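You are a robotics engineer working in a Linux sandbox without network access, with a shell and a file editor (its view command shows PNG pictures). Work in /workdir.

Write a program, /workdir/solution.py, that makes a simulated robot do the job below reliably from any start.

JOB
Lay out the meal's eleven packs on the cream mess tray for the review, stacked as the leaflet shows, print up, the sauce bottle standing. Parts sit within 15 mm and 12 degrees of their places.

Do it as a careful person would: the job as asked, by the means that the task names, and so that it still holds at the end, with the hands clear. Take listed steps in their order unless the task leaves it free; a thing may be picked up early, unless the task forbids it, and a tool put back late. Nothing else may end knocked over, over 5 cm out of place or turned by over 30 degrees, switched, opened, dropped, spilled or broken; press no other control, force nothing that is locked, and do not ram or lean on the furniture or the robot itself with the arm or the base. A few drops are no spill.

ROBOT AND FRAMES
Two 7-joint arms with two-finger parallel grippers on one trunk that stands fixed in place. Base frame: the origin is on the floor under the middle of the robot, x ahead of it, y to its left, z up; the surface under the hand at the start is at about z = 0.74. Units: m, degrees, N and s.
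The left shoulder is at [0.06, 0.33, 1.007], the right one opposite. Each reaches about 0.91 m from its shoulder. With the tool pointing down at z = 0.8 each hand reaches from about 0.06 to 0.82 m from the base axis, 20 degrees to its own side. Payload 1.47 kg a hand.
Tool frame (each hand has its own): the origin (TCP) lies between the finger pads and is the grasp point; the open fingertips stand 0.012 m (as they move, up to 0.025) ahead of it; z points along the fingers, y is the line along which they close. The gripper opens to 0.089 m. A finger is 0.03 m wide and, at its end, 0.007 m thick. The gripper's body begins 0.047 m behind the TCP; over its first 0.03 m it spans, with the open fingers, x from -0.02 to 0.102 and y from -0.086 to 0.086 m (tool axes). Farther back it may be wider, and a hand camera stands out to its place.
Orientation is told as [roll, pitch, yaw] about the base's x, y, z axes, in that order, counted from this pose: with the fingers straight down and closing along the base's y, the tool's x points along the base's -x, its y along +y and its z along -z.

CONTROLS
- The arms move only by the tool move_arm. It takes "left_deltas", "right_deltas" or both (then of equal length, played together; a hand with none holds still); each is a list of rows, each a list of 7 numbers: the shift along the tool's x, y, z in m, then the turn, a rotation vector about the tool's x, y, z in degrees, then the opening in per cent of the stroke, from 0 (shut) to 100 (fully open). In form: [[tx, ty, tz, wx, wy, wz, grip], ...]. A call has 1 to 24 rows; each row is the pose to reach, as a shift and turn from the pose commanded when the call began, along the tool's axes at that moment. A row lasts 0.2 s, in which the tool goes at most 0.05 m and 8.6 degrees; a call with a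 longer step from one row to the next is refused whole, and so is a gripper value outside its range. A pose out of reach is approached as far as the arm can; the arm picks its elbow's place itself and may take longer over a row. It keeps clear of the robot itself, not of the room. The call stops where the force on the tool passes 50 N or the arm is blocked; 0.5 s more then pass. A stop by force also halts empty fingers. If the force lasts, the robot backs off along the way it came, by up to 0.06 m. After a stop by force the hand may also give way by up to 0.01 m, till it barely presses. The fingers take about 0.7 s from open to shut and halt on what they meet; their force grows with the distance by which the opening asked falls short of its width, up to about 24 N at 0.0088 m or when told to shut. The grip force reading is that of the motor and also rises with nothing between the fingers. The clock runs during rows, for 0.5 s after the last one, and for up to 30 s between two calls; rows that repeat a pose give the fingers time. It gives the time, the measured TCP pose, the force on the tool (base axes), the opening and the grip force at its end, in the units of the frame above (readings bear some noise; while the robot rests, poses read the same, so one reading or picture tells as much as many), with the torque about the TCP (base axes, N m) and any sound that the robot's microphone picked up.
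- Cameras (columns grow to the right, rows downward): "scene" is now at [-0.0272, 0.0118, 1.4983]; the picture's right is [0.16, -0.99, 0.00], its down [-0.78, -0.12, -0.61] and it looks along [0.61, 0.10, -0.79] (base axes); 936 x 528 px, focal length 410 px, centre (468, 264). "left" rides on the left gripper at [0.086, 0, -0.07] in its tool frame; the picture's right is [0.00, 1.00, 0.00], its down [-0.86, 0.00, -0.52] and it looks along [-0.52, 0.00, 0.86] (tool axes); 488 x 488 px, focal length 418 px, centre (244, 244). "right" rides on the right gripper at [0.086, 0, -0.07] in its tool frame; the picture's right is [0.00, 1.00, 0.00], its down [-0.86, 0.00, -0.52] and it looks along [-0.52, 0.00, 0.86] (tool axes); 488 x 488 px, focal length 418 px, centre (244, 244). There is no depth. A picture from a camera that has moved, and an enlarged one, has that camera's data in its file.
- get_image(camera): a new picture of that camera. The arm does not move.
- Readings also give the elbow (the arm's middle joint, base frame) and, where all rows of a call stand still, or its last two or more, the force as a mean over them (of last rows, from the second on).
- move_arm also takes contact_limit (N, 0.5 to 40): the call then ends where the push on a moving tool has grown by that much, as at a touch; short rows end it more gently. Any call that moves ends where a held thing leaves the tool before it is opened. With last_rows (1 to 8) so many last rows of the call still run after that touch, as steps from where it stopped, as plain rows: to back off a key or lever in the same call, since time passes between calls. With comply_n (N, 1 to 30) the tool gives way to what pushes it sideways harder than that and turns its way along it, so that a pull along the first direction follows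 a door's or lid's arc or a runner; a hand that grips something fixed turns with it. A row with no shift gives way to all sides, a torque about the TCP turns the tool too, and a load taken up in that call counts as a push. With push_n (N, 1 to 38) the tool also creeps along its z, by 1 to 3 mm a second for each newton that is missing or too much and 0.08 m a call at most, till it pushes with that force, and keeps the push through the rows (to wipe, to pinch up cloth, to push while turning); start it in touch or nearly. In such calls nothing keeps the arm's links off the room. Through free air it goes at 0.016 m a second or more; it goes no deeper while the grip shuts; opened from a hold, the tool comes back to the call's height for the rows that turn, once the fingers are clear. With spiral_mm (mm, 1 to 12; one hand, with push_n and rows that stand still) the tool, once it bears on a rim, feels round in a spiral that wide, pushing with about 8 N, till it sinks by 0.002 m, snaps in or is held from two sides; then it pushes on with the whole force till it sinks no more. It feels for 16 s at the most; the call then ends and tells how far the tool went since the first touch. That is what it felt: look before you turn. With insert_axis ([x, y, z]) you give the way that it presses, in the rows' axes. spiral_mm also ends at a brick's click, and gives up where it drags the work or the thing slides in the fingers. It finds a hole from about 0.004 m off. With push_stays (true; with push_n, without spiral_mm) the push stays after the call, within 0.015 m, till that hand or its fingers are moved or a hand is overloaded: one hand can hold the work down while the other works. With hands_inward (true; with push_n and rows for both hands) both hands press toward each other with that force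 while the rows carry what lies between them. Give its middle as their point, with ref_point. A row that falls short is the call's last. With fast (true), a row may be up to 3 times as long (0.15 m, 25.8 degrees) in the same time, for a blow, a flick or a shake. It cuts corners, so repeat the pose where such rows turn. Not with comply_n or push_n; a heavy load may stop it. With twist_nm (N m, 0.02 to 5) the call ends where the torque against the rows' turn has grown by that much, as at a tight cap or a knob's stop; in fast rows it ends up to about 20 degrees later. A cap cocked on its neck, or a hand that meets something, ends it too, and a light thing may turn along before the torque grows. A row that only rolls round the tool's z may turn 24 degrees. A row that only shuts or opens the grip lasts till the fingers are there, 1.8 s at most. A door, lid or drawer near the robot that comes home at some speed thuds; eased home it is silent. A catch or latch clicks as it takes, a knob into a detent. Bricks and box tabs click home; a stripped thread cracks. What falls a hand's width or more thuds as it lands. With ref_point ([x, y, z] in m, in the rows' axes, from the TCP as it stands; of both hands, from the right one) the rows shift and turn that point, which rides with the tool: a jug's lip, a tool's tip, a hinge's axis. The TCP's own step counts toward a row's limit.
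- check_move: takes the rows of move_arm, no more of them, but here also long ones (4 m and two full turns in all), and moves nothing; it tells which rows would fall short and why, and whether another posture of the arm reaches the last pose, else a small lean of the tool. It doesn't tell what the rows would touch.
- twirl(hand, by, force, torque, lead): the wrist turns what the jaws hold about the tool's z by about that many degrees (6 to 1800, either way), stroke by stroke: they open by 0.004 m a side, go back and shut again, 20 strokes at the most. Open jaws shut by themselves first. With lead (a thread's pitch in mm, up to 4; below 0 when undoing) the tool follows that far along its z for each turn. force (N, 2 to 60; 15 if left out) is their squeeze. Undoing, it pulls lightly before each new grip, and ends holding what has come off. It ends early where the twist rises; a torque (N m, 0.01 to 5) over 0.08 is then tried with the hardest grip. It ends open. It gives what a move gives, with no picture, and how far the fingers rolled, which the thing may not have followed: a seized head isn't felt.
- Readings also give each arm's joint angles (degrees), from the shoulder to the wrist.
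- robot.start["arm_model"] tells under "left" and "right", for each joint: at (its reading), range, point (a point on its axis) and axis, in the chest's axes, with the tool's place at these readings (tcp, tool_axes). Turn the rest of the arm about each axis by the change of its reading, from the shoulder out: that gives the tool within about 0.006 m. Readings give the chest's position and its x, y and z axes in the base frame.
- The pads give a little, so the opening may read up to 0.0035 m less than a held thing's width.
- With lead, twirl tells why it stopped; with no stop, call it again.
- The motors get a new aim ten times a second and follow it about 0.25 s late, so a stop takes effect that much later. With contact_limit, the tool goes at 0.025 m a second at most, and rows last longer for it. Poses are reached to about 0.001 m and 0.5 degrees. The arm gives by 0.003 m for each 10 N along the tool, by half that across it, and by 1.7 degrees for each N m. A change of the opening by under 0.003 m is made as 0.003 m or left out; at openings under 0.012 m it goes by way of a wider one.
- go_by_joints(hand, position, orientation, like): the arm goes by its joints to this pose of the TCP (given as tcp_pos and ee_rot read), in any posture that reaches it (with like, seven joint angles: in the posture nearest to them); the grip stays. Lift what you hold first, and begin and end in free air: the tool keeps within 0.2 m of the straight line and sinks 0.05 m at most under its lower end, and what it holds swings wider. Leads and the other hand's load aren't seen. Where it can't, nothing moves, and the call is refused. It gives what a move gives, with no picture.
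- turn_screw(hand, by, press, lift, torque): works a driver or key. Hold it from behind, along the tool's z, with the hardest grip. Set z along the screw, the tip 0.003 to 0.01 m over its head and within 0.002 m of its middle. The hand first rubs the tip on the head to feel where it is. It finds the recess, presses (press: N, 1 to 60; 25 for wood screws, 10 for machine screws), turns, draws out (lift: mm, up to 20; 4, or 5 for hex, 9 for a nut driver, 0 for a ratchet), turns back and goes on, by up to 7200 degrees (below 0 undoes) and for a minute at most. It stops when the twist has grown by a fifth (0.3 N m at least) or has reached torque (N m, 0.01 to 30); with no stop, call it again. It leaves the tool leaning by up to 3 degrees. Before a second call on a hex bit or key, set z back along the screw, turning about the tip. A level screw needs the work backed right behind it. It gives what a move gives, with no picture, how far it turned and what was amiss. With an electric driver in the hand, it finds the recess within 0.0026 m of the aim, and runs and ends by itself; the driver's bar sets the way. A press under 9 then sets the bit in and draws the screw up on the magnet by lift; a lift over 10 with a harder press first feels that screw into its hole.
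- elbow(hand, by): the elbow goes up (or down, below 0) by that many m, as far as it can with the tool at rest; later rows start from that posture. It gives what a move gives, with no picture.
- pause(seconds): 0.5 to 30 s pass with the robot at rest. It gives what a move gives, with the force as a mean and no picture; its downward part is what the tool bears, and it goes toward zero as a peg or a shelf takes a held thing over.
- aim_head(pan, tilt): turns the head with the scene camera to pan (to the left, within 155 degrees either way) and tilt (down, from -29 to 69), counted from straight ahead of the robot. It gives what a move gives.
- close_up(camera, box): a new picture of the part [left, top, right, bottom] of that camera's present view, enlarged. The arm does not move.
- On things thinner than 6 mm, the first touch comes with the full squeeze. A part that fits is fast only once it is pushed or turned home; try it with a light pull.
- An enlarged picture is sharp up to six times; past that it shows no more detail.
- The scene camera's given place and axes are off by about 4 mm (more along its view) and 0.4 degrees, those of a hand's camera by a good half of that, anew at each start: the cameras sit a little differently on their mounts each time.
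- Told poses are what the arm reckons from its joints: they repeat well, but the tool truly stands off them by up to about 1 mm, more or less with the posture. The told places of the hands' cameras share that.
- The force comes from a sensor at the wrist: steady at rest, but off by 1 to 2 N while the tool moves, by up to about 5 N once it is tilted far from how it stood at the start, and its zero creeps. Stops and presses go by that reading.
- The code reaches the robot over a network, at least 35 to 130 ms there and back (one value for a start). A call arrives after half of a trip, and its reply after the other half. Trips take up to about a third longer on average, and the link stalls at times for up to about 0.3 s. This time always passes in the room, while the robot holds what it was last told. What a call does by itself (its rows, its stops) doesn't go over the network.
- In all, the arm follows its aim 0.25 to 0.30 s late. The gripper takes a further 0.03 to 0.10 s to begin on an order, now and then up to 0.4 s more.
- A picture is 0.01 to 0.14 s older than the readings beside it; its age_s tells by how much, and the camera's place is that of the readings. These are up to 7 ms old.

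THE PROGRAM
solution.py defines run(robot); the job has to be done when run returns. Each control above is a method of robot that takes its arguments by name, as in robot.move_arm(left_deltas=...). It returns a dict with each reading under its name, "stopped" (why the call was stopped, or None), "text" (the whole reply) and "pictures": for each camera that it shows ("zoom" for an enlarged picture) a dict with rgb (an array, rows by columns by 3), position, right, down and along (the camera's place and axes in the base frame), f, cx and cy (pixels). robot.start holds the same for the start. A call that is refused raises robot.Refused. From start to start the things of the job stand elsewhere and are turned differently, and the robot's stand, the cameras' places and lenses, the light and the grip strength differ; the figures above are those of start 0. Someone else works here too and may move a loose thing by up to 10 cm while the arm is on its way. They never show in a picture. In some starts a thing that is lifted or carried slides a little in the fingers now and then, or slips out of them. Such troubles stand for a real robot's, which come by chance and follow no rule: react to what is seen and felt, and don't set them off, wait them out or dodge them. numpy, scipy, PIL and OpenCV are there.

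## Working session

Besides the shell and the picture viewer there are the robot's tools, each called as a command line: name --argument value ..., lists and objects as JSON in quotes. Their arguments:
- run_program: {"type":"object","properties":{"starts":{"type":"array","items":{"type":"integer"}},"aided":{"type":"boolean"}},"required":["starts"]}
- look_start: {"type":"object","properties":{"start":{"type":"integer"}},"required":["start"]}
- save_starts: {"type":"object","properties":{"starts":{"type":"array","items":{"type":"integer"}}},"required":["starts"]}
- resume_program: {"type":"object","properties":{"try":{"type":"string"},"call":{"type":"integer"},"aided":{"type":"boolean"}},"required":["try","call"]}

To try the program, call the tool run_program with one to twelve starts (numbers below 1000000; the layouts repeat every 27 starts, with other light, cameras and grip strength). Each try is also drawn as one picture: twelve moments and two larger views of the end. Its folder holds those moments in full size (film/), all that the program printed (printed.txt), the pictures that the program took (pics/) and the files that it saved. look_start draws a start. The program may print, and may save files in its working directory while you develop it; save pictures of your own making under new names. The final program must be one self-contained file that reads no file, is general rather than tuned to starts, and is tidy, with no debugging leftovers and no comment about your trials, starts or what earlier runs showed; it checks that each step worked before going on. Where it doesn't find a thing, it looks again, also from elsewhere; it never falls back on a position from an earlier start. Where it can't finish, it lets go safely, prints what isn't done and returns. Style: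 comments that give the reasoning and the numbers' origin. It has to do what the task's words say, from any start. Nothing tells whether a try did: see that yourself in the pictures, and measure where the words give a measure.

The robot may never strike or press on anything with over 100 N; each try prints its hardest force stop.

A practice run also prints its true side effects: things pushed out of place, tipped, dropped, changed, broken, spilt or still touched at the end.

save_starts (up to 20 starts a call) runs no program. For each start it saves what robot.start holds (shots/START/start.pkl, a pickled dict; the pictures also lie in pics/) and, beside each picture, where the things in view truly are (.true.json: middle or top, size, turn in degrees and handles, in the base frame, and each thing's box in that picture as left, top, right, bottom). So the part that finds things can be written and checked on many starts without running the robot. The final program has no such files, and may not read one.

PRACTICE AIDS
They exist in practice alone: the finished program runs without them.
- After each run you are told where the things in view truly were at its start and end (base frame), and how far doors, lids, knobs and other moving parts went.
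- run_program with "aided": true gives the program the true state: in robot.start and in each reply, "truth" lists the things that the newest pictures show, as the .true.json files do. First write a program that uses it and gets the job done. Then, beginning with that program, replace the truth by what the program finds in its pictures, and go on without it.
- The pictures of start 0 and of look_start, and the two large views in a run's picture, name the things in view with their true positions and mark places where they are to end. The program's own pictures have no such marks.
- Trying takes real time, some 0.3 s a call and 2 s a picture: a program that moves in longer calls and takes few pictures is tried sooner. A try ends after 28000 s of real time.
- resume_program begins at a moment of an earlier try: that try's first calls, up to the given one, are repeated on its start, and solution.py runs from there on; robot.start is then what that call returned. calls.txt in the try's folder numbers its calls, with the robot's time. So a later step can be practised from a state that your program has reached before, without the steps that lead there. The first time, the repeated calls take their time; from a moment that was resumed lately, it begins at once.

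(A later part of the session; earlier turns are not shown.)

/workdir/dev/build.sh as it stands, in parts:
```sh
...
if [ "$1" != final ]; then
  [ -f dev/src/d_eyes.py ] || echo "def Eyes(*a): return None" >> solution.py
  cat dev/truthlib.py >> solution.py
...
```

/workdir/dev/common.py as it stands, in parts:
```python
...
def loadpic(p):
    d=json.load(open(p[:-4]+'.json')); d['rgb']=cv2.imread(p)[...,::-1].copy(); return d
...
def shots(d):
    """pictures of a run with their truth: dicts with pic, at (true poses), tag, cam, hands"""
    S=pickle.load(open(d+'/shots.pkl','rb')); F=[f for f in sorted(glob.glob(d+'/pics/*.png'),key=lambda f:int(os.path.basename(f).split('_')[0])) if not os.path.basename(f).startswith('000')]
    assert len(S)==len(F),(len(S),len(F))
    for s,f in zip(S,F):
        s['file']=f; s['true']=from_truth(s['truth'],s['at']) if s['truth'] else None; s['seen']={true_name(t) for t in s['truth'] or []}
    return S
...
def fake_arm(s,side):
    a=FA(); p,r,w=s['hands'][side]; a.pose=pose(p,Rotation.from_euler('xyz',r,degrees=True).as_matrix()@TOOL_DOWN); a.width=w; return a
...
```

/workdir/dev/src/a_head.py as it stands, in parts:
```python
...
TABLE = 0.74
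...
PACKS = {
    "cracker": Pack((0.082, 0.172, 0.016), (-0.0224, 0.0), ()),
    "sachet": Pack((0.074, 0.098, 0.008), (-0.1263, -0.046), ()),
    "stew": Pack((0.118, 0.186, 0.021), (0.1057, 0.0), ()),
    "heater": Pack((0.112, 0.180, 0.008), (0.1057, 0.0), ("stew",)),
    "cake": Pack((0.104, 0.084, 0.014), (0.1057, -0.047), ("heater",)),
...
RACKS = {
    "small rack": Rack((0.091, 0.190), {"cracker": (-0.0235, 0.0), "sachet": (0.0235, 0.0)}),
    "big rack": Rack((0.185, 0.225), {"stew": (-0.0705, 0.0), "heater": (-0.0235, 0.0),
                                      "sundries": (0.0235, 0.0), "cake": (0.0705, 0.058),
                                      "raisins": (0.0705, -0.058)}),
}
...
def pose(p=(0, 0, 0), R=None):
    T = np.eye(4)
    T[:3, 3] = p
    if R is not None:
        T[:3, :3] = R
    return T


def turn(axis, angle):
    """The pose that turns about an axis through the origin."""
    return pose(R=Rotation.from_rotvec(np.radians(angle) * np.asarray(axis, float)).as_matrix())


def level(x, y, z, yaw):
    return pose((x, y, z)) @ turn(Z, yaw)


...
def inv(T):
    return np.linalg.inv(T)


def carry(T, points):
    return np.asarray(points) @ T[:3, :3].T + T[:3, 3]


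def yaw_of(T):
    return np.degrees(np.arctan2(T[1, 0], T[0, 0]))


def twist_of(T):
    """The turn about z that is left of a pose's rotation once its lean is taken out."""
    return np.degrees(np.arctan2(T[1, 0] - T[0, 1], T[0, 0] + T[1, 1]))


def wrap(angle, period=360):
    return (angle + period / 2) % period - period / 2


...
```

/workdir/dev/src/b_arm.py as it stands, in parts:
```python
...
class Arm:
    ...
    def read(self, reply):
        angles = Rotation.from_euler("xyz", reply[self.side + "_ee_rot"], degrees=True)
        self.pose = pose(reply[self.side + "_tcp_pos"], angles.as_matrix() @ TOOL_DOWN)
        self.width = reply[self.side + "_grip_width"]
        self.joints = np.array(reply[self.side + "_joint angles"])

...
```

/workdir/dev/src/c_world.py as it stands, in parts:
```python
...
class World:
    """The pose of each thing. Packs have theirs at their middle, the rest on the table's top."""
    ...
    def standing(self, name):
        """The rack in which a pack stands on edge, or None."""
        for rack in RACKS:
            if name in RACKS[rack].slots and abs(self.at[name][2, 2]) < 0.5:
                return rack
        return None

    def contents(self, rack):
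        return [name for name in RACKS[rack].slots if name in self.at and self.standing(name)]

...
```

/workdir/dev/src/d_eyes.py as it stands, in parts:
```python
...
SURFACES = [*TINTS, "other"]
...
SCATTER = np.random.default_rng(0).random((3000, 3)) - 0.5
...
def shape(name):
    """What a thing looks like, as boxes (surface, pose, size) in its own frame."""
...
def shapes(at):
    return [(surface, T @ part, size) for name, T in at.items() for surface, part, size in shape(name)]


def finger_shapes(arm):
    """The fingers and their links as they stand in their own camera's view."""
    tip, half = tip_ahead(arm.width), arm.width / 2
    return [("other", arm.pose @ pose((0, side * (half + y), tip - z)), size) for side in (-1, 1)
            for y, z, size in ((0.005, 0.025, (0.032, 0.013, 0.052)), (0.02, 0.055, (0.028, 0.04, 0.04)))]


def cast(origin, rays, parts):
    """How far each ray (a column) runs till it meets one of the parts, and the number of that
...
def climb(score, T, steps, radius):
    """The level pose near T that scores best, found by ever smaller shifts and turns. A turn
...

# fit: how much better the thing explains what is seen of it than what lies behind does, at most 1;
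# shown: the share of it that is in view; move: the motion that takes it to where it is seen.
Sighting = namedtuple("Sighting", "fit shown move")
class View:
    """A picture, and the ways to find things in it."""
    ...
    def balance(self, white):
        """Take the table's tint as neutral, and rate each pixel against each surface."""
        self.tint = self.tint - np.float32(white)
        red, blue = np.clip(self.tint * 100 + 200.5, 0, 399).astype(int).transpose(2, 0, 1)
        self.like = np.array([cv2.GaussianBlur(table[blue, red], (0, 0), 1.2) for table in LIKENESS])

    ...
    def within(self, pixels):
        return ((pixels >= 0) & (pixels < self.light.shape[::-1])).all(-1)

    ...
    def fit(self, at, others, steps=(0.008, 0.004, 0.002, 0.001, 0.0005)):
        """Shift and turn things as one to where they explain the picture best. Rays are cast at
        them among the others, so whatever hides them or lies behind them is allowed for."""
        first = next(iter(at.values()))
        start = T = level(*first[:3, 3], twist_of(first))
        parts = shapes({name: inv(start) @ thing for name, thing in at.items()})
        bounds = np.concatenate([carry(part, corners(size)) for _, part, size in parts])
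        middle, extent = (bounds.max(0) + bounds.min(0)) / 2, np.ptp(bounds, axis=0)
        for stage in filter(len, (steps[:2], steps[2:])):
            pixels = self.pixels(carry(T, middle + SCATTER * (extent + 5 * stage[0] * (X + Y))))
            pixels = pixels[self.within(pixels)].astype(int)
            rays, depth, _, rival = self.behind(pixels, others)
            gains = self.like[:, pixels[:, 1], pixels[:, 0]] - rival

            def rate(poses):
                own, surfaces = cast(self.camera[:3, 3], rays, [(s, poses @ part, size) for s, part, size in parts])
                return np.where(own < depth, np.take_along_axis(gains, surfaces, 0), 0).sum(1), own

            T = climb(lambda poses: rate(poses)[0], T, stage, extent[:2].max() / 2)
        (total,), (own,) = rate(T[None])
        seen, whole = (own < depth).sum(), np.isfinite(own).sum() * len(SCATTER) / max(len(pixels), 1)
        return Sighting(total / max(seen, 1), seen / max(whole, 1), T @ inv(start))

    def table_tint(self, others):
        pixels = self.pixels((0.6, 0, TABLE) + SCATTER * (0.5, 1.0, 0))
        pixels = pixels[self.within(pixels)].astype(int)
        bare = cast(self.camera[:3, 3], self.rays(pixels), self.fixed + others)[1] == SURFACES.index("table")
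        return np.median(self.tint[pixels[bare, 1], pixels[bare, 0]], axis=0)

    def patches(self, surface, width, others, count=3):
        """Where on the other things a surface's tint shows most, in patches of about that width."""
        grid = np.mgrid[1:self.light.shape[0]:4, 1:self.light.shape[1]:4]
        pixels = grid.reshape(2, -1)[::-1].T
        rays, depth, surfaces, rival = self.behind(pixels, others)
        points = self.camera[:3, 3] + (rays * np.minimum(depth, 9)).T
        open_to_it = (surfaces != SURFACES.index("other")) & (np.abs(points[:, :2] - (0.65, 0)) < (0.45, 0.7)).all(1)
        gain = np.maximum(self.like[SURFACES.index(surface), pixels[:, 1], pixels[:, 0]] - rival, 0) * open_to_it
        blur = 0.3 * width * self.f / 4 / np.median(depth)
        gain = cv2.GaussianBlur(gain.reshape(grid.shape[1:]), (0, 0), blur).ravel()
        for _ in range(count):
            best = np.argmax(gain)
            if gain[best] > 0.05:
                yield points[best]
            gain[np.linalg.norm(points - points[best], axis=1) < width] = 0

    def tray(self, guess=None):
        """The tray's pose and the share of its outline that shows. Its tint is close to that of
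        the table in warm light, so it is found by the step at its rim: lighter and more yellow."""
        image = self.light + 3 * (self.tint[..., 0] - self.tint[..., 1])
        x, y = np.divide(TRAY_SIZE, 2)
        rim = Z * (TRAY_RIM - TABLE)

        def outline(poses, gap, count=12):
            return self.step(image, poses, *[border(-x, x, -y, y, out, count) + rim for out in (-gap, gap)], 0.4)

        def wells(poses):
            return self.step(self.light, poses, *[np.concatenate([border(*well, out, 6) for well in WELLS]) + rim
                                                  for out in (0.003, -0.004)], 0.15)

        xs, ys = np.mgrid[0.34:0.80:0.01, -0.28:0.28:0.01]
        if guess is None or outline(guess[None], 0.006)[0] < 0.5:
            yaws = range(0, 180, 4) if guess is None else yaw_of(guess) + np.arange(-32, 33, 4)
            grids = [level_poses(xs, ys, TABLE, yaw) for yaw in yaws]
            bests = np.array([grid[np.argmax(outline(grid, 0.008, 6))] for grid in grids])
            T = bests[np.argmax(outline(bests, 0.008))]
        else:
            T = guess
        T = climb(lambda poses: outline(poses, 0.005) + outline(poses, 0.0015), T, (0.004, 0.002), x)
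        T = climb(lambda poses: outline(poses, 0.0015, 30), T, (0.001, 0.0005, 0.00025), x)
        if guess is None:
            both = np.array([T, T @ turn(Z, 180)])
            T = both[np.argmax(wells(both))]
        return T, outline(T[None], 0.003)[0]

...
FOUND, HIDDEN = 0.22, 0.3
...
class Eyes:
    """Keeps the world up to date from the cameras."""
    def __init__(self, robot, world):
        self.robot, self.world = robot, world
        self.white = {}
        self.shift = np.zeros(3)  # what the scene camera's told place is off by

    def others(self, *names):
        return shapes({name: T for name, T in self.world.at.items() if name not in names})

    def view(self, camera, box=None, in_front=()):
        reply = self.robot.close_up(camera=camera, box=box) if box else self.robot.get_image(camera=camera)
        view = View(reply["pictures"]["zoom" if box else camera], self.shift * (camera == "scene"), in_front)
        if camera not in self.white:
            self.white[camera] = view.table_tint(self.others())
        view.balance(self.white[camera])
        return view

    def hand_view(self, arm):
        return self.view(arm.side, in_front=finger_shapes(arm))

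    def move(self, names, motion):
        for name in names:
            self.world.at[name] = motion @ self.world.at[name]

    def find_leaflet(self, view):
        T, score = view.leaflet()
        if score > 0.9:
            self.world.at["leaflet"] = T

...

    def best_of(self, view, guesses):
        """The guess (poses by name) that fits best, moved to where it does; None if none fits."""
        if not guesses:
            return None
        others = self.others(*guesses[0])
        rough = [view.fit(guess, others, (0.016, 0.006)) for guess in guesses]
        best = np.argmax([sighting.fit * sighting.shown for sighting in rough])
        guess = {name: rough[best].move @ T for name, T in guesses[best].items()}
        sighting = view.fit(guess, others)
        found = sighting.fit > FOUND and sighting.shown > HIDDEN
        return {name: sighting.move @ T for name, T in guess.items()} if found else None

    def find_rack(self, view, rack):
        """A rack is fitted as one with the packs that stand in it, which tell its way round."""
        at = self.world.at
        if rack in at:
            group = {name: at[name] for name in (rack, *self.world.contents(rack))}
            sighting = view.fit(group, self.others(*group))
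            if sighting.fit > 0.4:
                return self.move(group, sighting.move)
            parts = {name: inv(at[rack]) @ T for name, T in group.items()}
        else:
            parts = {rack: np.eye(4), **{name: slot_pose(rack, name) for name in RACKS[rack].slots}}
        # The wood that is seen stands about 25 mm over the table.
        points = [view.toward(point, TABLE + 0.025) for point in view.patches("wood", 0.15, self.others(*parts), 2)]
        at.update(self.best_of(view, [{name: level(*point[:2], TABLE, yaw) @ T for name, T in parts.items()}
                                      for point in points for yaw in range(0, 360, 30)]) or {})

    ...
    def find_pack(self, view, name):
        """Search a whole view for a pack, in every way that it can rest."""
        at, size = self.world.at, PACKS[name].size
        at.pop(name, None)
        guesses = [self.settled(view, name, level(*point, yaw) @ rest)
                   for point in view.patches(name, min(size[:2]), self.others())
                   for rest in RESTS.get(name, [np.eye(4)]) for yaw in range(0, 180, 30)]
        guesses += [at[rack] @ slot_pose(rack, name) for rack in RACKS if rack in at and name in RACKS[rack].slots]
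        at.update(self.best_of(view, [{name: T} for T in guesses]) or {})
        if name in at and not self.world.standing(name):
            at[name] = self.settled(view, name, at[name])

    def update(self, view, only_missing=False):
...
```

View /workdir/dev/v/m.png

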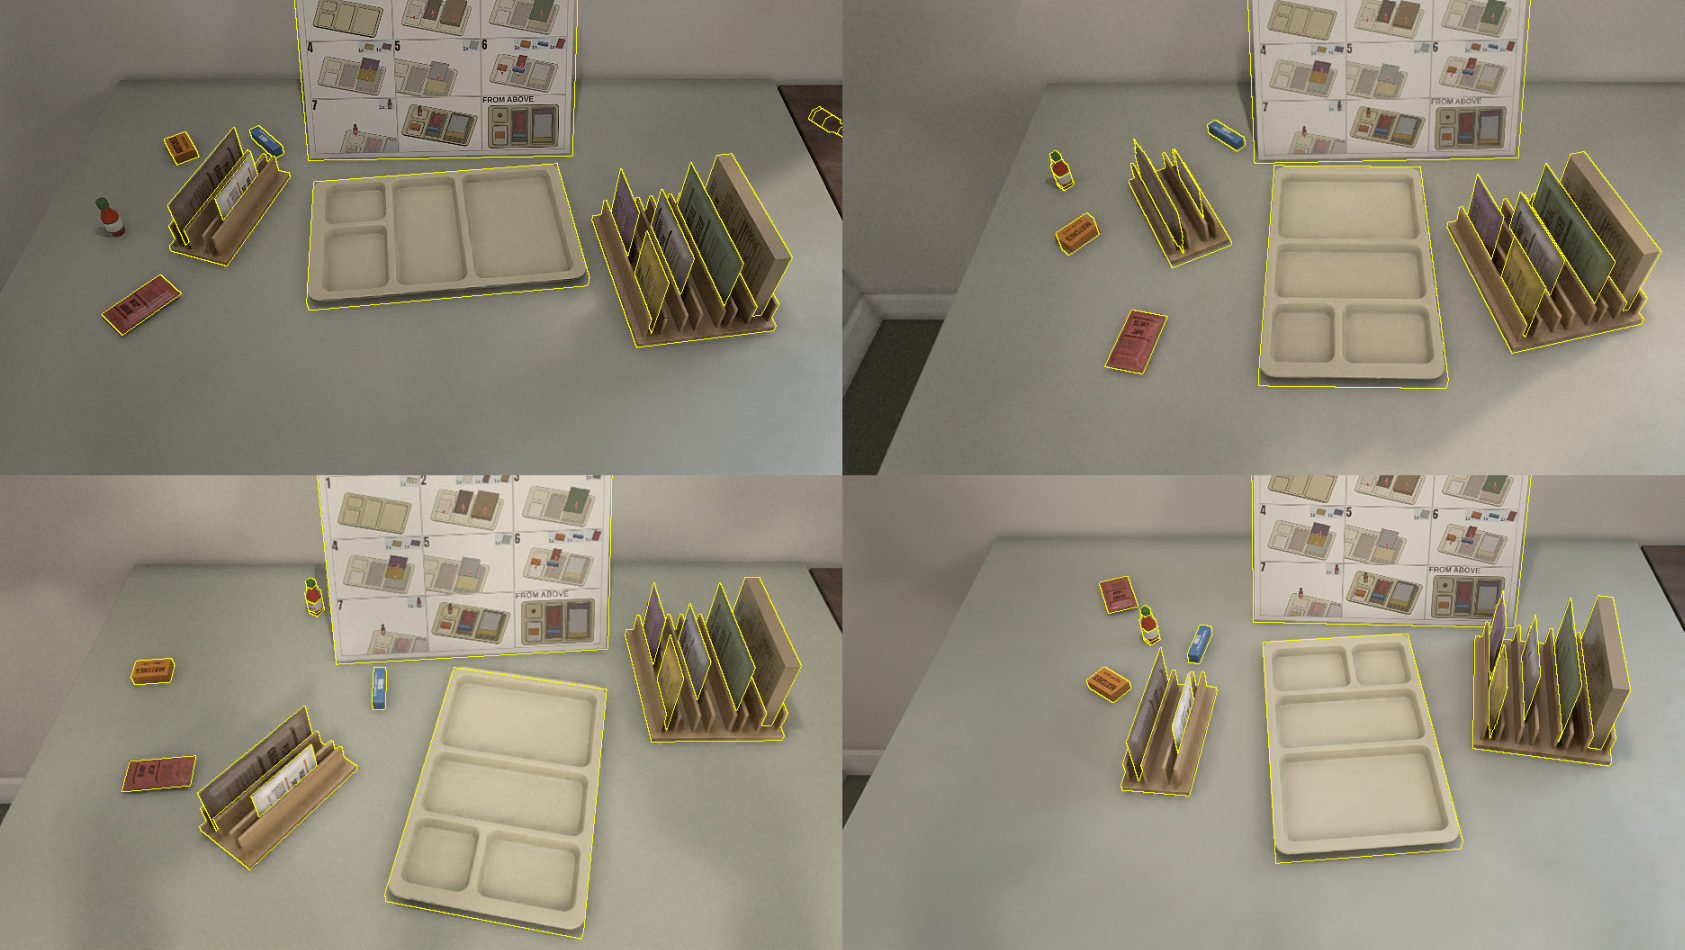

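```bash
cd /workdir/dev; python3 - <<'E'
p='src/d_eyes.py'; s=open(p).read()
a=s.index('        for stage in filter(len'); b=s.index('    def table_tint(')
s=s[:a]+'''        for stage in filter(len, (steps[:2], steps[2:])):
            scatter = SCATTER[:1000] if stage[0] > 0.003 else SCATTER
            pixels = self.pixels(carry(T, middle + scatter * (extent + max(5 * stage[0], 0.012) * (X + Y))))
            pixels = pixels[self.within(pixels)].astype(int)
            rays, depth, behind, rival = self.behind(pixels, others)
            gains = self.like[:, pixels[:, 1], pixels[:, 0]] - rival

            def rate(poses):
                own, surfaces = cast(self.camera[:3, 3], rays, [(s, poses @ part, size) for s, part, size in parts])
                return np.where(own < depth, np.take_along_axis(gains, surfaces, 0), 0).sum(1), own

            T = climb(lambda poses: rate(poses)[0], T, stage, extent[:2].max() / 2)
        (total,), (own,) = rate(T[None])
        seen, whole = (own < depth).sum(), np.isfinite(own).sum() * len(scatter) / max(len(pixels), 1)
        beside = np.isinf(own) & (behind != SURFACES.index("other"))
        stands_out = -gains[SURFACES.index(parts[0][0]), beside].mean() if beside.any() else 1
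        return Sighting(min(total / max(seen, 1), 2 * stands_out), seen / max(whole, 1), T @ inv(start))

'''+s[b:]
s=s.replace('''# fit: how much better the thing explains what is seen of it than what lies behind does, at most 1;
''','''# fit: how much better the thing explains what is seen of it than what lies behind does, at most 1,
# and low if its tint goes on beyond its outline;
''')
a=s.index('    def best_of('); b=s.index('    def find_rack(')
s=s[:a]+'''    def best_of(self, view, guesses):
        """The guess (poses by name) that fits best, moved to where it does; empty if none fits."""
        rough = [view.fit(guess, self.others(*guess), (0.016, 0.006)) for guess in guesses]
        best, most = {}, 0
        for i in np.argsort([-sighting.fit * sighting.shown for sighting in rough])[:4]:
            guess = {name: rough[i].move @ T for name, T in guesses[i].items()}
            sighting = view.fit(guess, self.others(*guess), (0.004, 0.003, 0.002, 0.001))
            # One outline can fit a box both flat and on its side, and flat is far the likelier.
            worth = sighting.fit * sighting.shown * (1 if next(iter(guess.values()))[2, 2] > 0.5 else 0.7)
            if sighting.fit > FOUND and sighting.shown > HIDDEN and worth > most:
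                best, most = {name: sighting.move @ T for name, T in guess.items()}, worth
        return best

'''+s[b:]
s=s.replace(''' for yaw in range(0, 360, 30)]) or {})''',''' for yaw in range(0, 360, 30)]))''').replace('''for T in guesses]) or {})''','''for T in guesses]))''')
open(p,'w').write(s)
E
export OMP_NUM_THREADS=1; time python3 t_first.py 'runs/018_*' 'shots/*'
```

```text
018_start32 [ 7. -0.] [ 0.06 -0.19] [] 11s
018_start33 [7. 4.] [ 0.04 -0.16] ['MISSING bottle'] 10s
018_start38 [ 8. -0.] [-0.   -0.12] [] 9s
018_start41 [6. 2.] [ 0.03 -0.14] [] 10s
018_start58 [2. 6.] [ 0.02 -0.14] [] 9s
018_start62 [8. 4.] [ 0.05 -0.17] [] 9s
018_start73 [10.  4.] [ 0.05 -0.14] [] 9s
018_start74 [-7. -2.] [ 0.04 -0.18] [] 9s
0 [10. -2.] [ 0.02 -0.13] ['MISSING matches'] 10s
1 [1. 5.] [ 0.03 -0.16] ['MISSING matches'] 9s
10 [4. 6.] [ 0.02 -0.13] ['MISSING bottle'] 9s
11 [3. 9.] [ 0.08 -0.16] ['MISSING matches', 'MISSING bottle'] 9s
12 [6. 1.] [ 0.03 -0.19] ['small rack 10/2', 'cracker 10/2', 'MISSING mints', 'sachet 11/2'] 10s
13 [1. 2.] [ 0.01 -0.16] [] 9s
14 [-1.  2.] [ 0.   -0.14] [] 9s
15 [-2.  4.] [ 0.1  -0.21] ['big rack 9/1', 'stew 8/1', 'heater 9/1', 'raisins 10/1', 'cake 10/1', 'sundries 10/1'] 9s
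16 [2. 3.] [ 0.07 -0.22] ['sachet 8/1', 'MISSING bottle'] 11s
17 [-4.  7.] [-0.01 -0.1 ] ['big rack 8/0', 'heater 8/0', 'raisins 9/0', 'sundries 8/0', 'MISSING mints', 'matches 8/6', 'MISSING bottle'] 12s
18 [11.  3.] [ 0.01 -0.16] [] 11s
19 [2. 3.] [ 0.01 -0.16] ['big rack 11/0', 'small rack 14/177', 'stew 12/0', 'heater 12/0', 'raisins 12/0', 'cake 12/0', 'sundries 11/0', 'cracker 50/177', 'sachet 48/177', 'MISSING matches'] 10s
2 [1. 5.] [ 0.05 -0.17] ['big rack 10/0', 'stew 11/0', 'heater 11/0', 'raisins 10/0', 'cake 10/0', 'sundries 11/0', 'matches 11/90', 'MISSING bottle'] 9s
20 [-0.  1.] [ 0.05 -0.17] ['MISSING mints', 'MISSING bottle'] 9s
21 [  1. -11.] [ 0.05 -0.17] ['MISSING matches', 'MISSING bottle'] 9s
22 [-2.  0.] [ 0.05 -0.15] ['MISSING mints'] 10s
23 None [ 0.02 -0.12] ['MISSING tray', 'small rack 9/2', 'raisins 8/0', 'cracker 9/2', 'jam 16/4', 'mints 10/1', 'matches 16/3', 'MISSING bottle'] 11s
24 [-8. 10.] [-0.   -0.11] ['MISSING mints'] 10s
25 [-4.  2.] [ 0.08 -0.22] ['MISSING mints', 'MISSING bottle'] 9s
26 [13. -3.] [ 0.05 -0.17] ['big rack 9/0', 'stew 10/0', 'heater 10/0', 'raisins 9/0', 'cake 9/0', 'sundries 10/0', 'matches 9/3', 'MISSING bottle'] 10s
3 [-8.  2.] [ 0.07 -0.19] ['MISSING bottle'] 9s
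4 [4. 1.] [ 0.03 -0.16] ['MISSING matches', 'MISSING bottle'] 8s
5 [ 7. -4.] [-0.06 -0.12] ['MISSING bottle'] 10s
6 [ 2. -8.] [-0.   -0.12] ['small rack 9/1', 'cracker 9/1', 'sachet 9/1', 'MISSING matches'] 9s
7 [0. 1.] [ 0.07 -0.14] ['MISSING mints', 'MISSING matches', 'MISSING bottle'] 11s
8 [-8. -6.] [ 0.02 -0.18] ['small rack 5/179', 'cracker 43/179', 'sachet 51/179', 'MISSING bottle'] 9s
9 [-3.  4.] [ 0.05 -0.16] ['matches 3/6'] 9s
real	2m54.464s
user	5m33.967s
sys	0m3.341s
```

```bash
cd /workdir/dev; python3 - <<'E'
p='src/d_eyes.py'; s=open(p).read()
a=s.index('    def patches('); b=s.index('    def tray(')
s=s[:a]+'''    def patches(self, surface, width, others):
        """The points on the other things behind the best three patches of a surface's tint."""
        grid = np.mgrid[1:self.light.shape[0]:4, 1:self.light.shape[1]:4]
        pixels = grid.reshape(2, -1)[::-1].T
        rays, depth, surfaces, rival = self.behind(pixels, others)
        points = self.camera[:3, 3] + (rays * np.minimum(depth, 9)).T
        in_reach = (surfaces != SURFACES.index("other")) & (np.abs(points[:, :2] - (0.65, 0)) < (0.45, 0.7)).all(1)
        gain = np.maximum(self.like[SURFACES.index(surface), pixels[:, 1], pixels[:, 0]] - rival, 0) * in_reach
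        gain = cv2.GaussianBlur(gain.reshape(grid.shape[1:]), (0, 0), 0.25 * width * self.f / 4 / np.median(depth))
        count, labels = cv2.connectedComponents(np.uint8(gain > max(0.06, 0.3 * gain.max())))
        peaks = [np.argmax(gain * (labels == label)) for label in range(1, count)]
        return points[sorted(peaks, key=lambda peak: -gain.flat[peak])[:3]]

'''+s[b:]
s=s.replace('''view.patches("wood", 0.15, self.others(*parts), 2)]''','''view.patches("wood", 0.12, self.others(*parts))]''')
s+='''
    def begin(self):
        """Aim the head at the table. The enlarged part of its view spans all that is in reach."""
        self.robot.aim_head(pan=0, tilt=48)
        view = self.view("scene")
        self.find_leaflet(view)
        pixels = view.pixels(np.array([(0.38, 0.56, TABLE), (0.38, -0.45, TABLE), (0.96, 0, TABLE + 0.08)]))
        self.box = np.r_[np.maximum(pixels.min(0), 0), np.minimum(pixels.max(0), view.light.shape[::-1])].astype(int).tolist()

    def survey(self):
        self.update(self.view("scene", self.box))

    def missing(self):
        return [name for name in ("leaflet", "tray", *RACKS, *PACKS) if name not in self.world.at]

    def calibrate(self, trays):
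        """The hands' cameras are nearer and truer: shift the scene camera to agree with their trays."""
        at = self.world.at
        shift = np.mean([T[:3, 3] for T in trays], axis=0) - at["tray"][:3, 3]
        twist = np.mean([0] + [yaw_of(inv(at["tray"]) @ T) for T in trays])
        self.shift += shift
        self.move(list(at), pose(shift))
        at["tray"] = at["tray"] @ turn(Z, twist)

    def look_closely(self, arm, name):
        """Measure a pack from the hand that is about to take it, and tell whether it is there."""
        at, view, rack = self.world.at, self.hand_view(arm), self.world.standing(name)
        if rack:
            # Edge on, a pack shows little of its place along the slot; its rack shows that well.
            group = {thing: at[thing] for thing in (rack, *self.world.contents(rack))}
            self.move(group, view.fit(group, self.others(*group)).move)
        sighting = view.fit({name: at[name]}, self.others(name), (0.0002,) if rack else (0.008, 0.004, 0.002, 0.001, 0.0005))
        found = sighting.fit > FOUND and sighting.shown > HIDDEN
        if found:
            self.move([name], sighting.move)
        return found
'''
s=s.replace('''        self.white = {}
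''','''        self.white, self.box = {}, None
''')
open(p,'w').write(s)
E
cat > t_close.py <<'E'
exec(open('/workdir/dev/common.py').read())
from multiprocessing import Pool
def work(d):
    S=shots(d); rng=np.random.default_rng(1); res=[]
    if len(S)<6: return res
    white={}; true=S[3]['true']
    for i in (1,2):
        v=View(loadpic(S[i]['file']),in_front=finger_shapes(fake_arm(S[i],S[i]['cam']))); white[S[i]['cam']]=v.table_tint(shapes(true))
    for i,s in enumerate(S):
        if i<3 or s['cam']=='zoom' or s['cam']=='scene' or len(s['tag'].split())<2: continue
        true=s['true']; n=s['tag'].split()[-1]
        v=View(loadpic(s['file']),in_front=finger_shapes(fake_arm(s,s['cam']))); v.balance(white[s['cam']])
        w=World(); c=true[n][:3,3]; N=pose(c+np.r_[rng.normal(0,.005,2),0])@turn(Z,rng.normal(0,1))@pose(-c)
        w.at={k:N@T for k,T in true.items()}; e=Eyes(None,w); e.hand_view=lambda arm:v
        fits=[]; f0=v.fit
        def f(*a): fits.append(f0(*a)); return fits[-1]
        v.fit=f; t0=time.time(); ok=e.look_closely(None,n); est=w.at[n]; L=level(*c,twist_of(true[n])); dl=carry(inv(L),est[:3,3])*1e3
        res.append(dict(d=d,i=i,n=n,cam='hand',state='stand' if w.standing(n) else 'flat',e=(*dl[:2],0 if n=='bottle' else wrap(yaw_of(est@inv(true[n]))),*(est[:2,3]-c[:2])*1e3),fit=fits[-1].fit,shown=fits[-1].shown,t=time.time()-t0,est=est,file=s['file']))
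    return res
if __name__=='__main__':
    runs=sorted(d for d in glob.glob('/workdir/runs/018_*') if os.path.exists(d+'/shots.pkl'))
    R=sum(Pool(2).map(work,runs),[]); pickle.dump(R,open('/tmp/fit.pkl','wb'))
    for k in sorted({(r['state'],r['n']) for r in R}):
        rs=[r for r in R if (r['state'],r['n'])==k]; e=np.array([r['e'] for r in rs]); f=np.array([r['fit'] for r in rs]); sh=np.array([r['shown'] for r in rs])
        print('%-5s %-10s'%k,'%2d'%len(rs),'rms %4.1f %4.1f yaw %4.1f'%tuple(np.sqrt((e[:,:3]**2).mean(0))),'max %4.1f %4.1f %4.1f'%tuple(np.abs(e[:,:3]).max(0)),'bias xy %4.1f %4.1f'%tuple(e[:,3:].mean(0)),'fit %.2f/%.2f shown %.2f t %.2f'%(f.min(),f.mean(),sh.min(),np.mean([r['t'] for r in rs])))
E
export OMP_NUM_THREADS=1; time python3 t_close.py; python3 t_first.py 'runs/018_*'
```

```text
flat  bottle      8 rms  1.5  2.1 yaw  0.0 max  2.6  3.9  0.0 bias xy  0.0 -0.0 fit 0.44/0.57 shown 1.00 t 0.10
flat  cake        6 rms  2.2  1.2 yaw  0.6 max  3.9  1.9  0.9 bias xy -0.6 -0.0 fit 0.82/0.88 shown 0.96 t 0.06
flat  heater      1 rms  0.0  0.7 yaw  0.2 max  0.0  0.7  0.2 bias xy  0.0  0.7 fit 0.73/0.73 shown 0.94 t 0.06
flat  jam        16 rms  1.1  1.5 yaw  0.5 max  2.7  2.8  1.0 bias xy  0.2 -1.0 fit 0.77/0.82 shown 1.00 t 0.06
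flat  matches    10 rms  1.3  1.6 yaw  0.4 max  2.1  2.8  0.6 bias xy  0.4 -0.9 fit 0.77/0.85 shown 1.00 t 0.03
flat  mints      18 rms  1.3  1.6 yaw  0.4 max  3.2  3.4  1.0 bias xy -0.4 -1.0 fit 0.74/0.82 shown 1.00 t 0.03
flat  raisins     8 rms  1.6  1.5 yaw  0.8 max  3.3  2.5  1.5 bias xy -0.3  0.1 fit 0.51/0.65 shown 0.93 t 0.06
flat  sundries    6 rms  1.8  0.9 yaw  0.5 max  3.5  1.5  0.7 bias xy -0.7  0.1 fit 0.76/0.87 shown 0.96 t 0.06
stand cake       19 rms  1.2  2.8 yaw  0.7 max  1.9  5.0  1.6 bias xy -0.6  0.7 fit 0.76/0.83 shown 0.97 t 0.18
stand cracker    15 rms  2.0  1.6 yaw  0.4 max  3.8  3.5  0.7 bias xy -0.4 -1.6 fit 0.61/0.68 shown 0.94 t 0.21
stand heater      8 rms  1.0  1.7 yaw  0.3 max  2.1  2.9  0.5 bias xy  0.0 -0.1 fit 0.51/0.66 shown 0.87 t 0.26
stand raisins     8 rms  1.1  2.3 yaw  0.7 max  1.8  3.6  1.1 bias xy -1.5  0.1 fit 0.65/0.73 shown 1.00 t 0.18
stand sachet      8 rms  1.8  1.5 yaw  0.5 max  3.5  2.8  0.9 bias xy  0.4 -1.4 fit 0.43/0.54 shown 1.00 t 0.18
stand stew        8 rms  1.4  2.4 yaw  0.5 max  2.2  5.5  0.9 bias xy -0.8 -0.2 fit 0.38/0.49 shown 0.90 t 0.24
stand sundries   15 rms  1.2  1.7 yaw  0.5 max  2.1  2.9  1.1 bias xy -0.1  0.6 fit 0.53/0.71 shown 1.00 t 0.17
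018_start32 [ 7. -0.] [ 0.06 -0.19] [] 8s
018_start33 [7. 4.] [ 0.04 -0.16] [] 8s
018_start38 [ 8. -0.] [-0.   -0.12] [] 7s
018_start41 [6. 2.] [ 0.03 -0.14] [] 7s
018_start58 [2. 6.] [ 0.02 -0.14] [] 8s
018_start62 [8. 4.] [ 0.05 -0.17] [] 7s
018_start73 [10.  4.] [ 0.05 -0.14] [] 8s
018_start74 [-7. -2.] [ 0.04 -0.18] ['big rack 9/1', 'stew 10/1', 'heater 9/1', 'raisins 10/1', 'cake 10/1', 'sundries 10/1'] 8s
real	0m16.145s
user	0m30.405s
sys	0m0.531s
```

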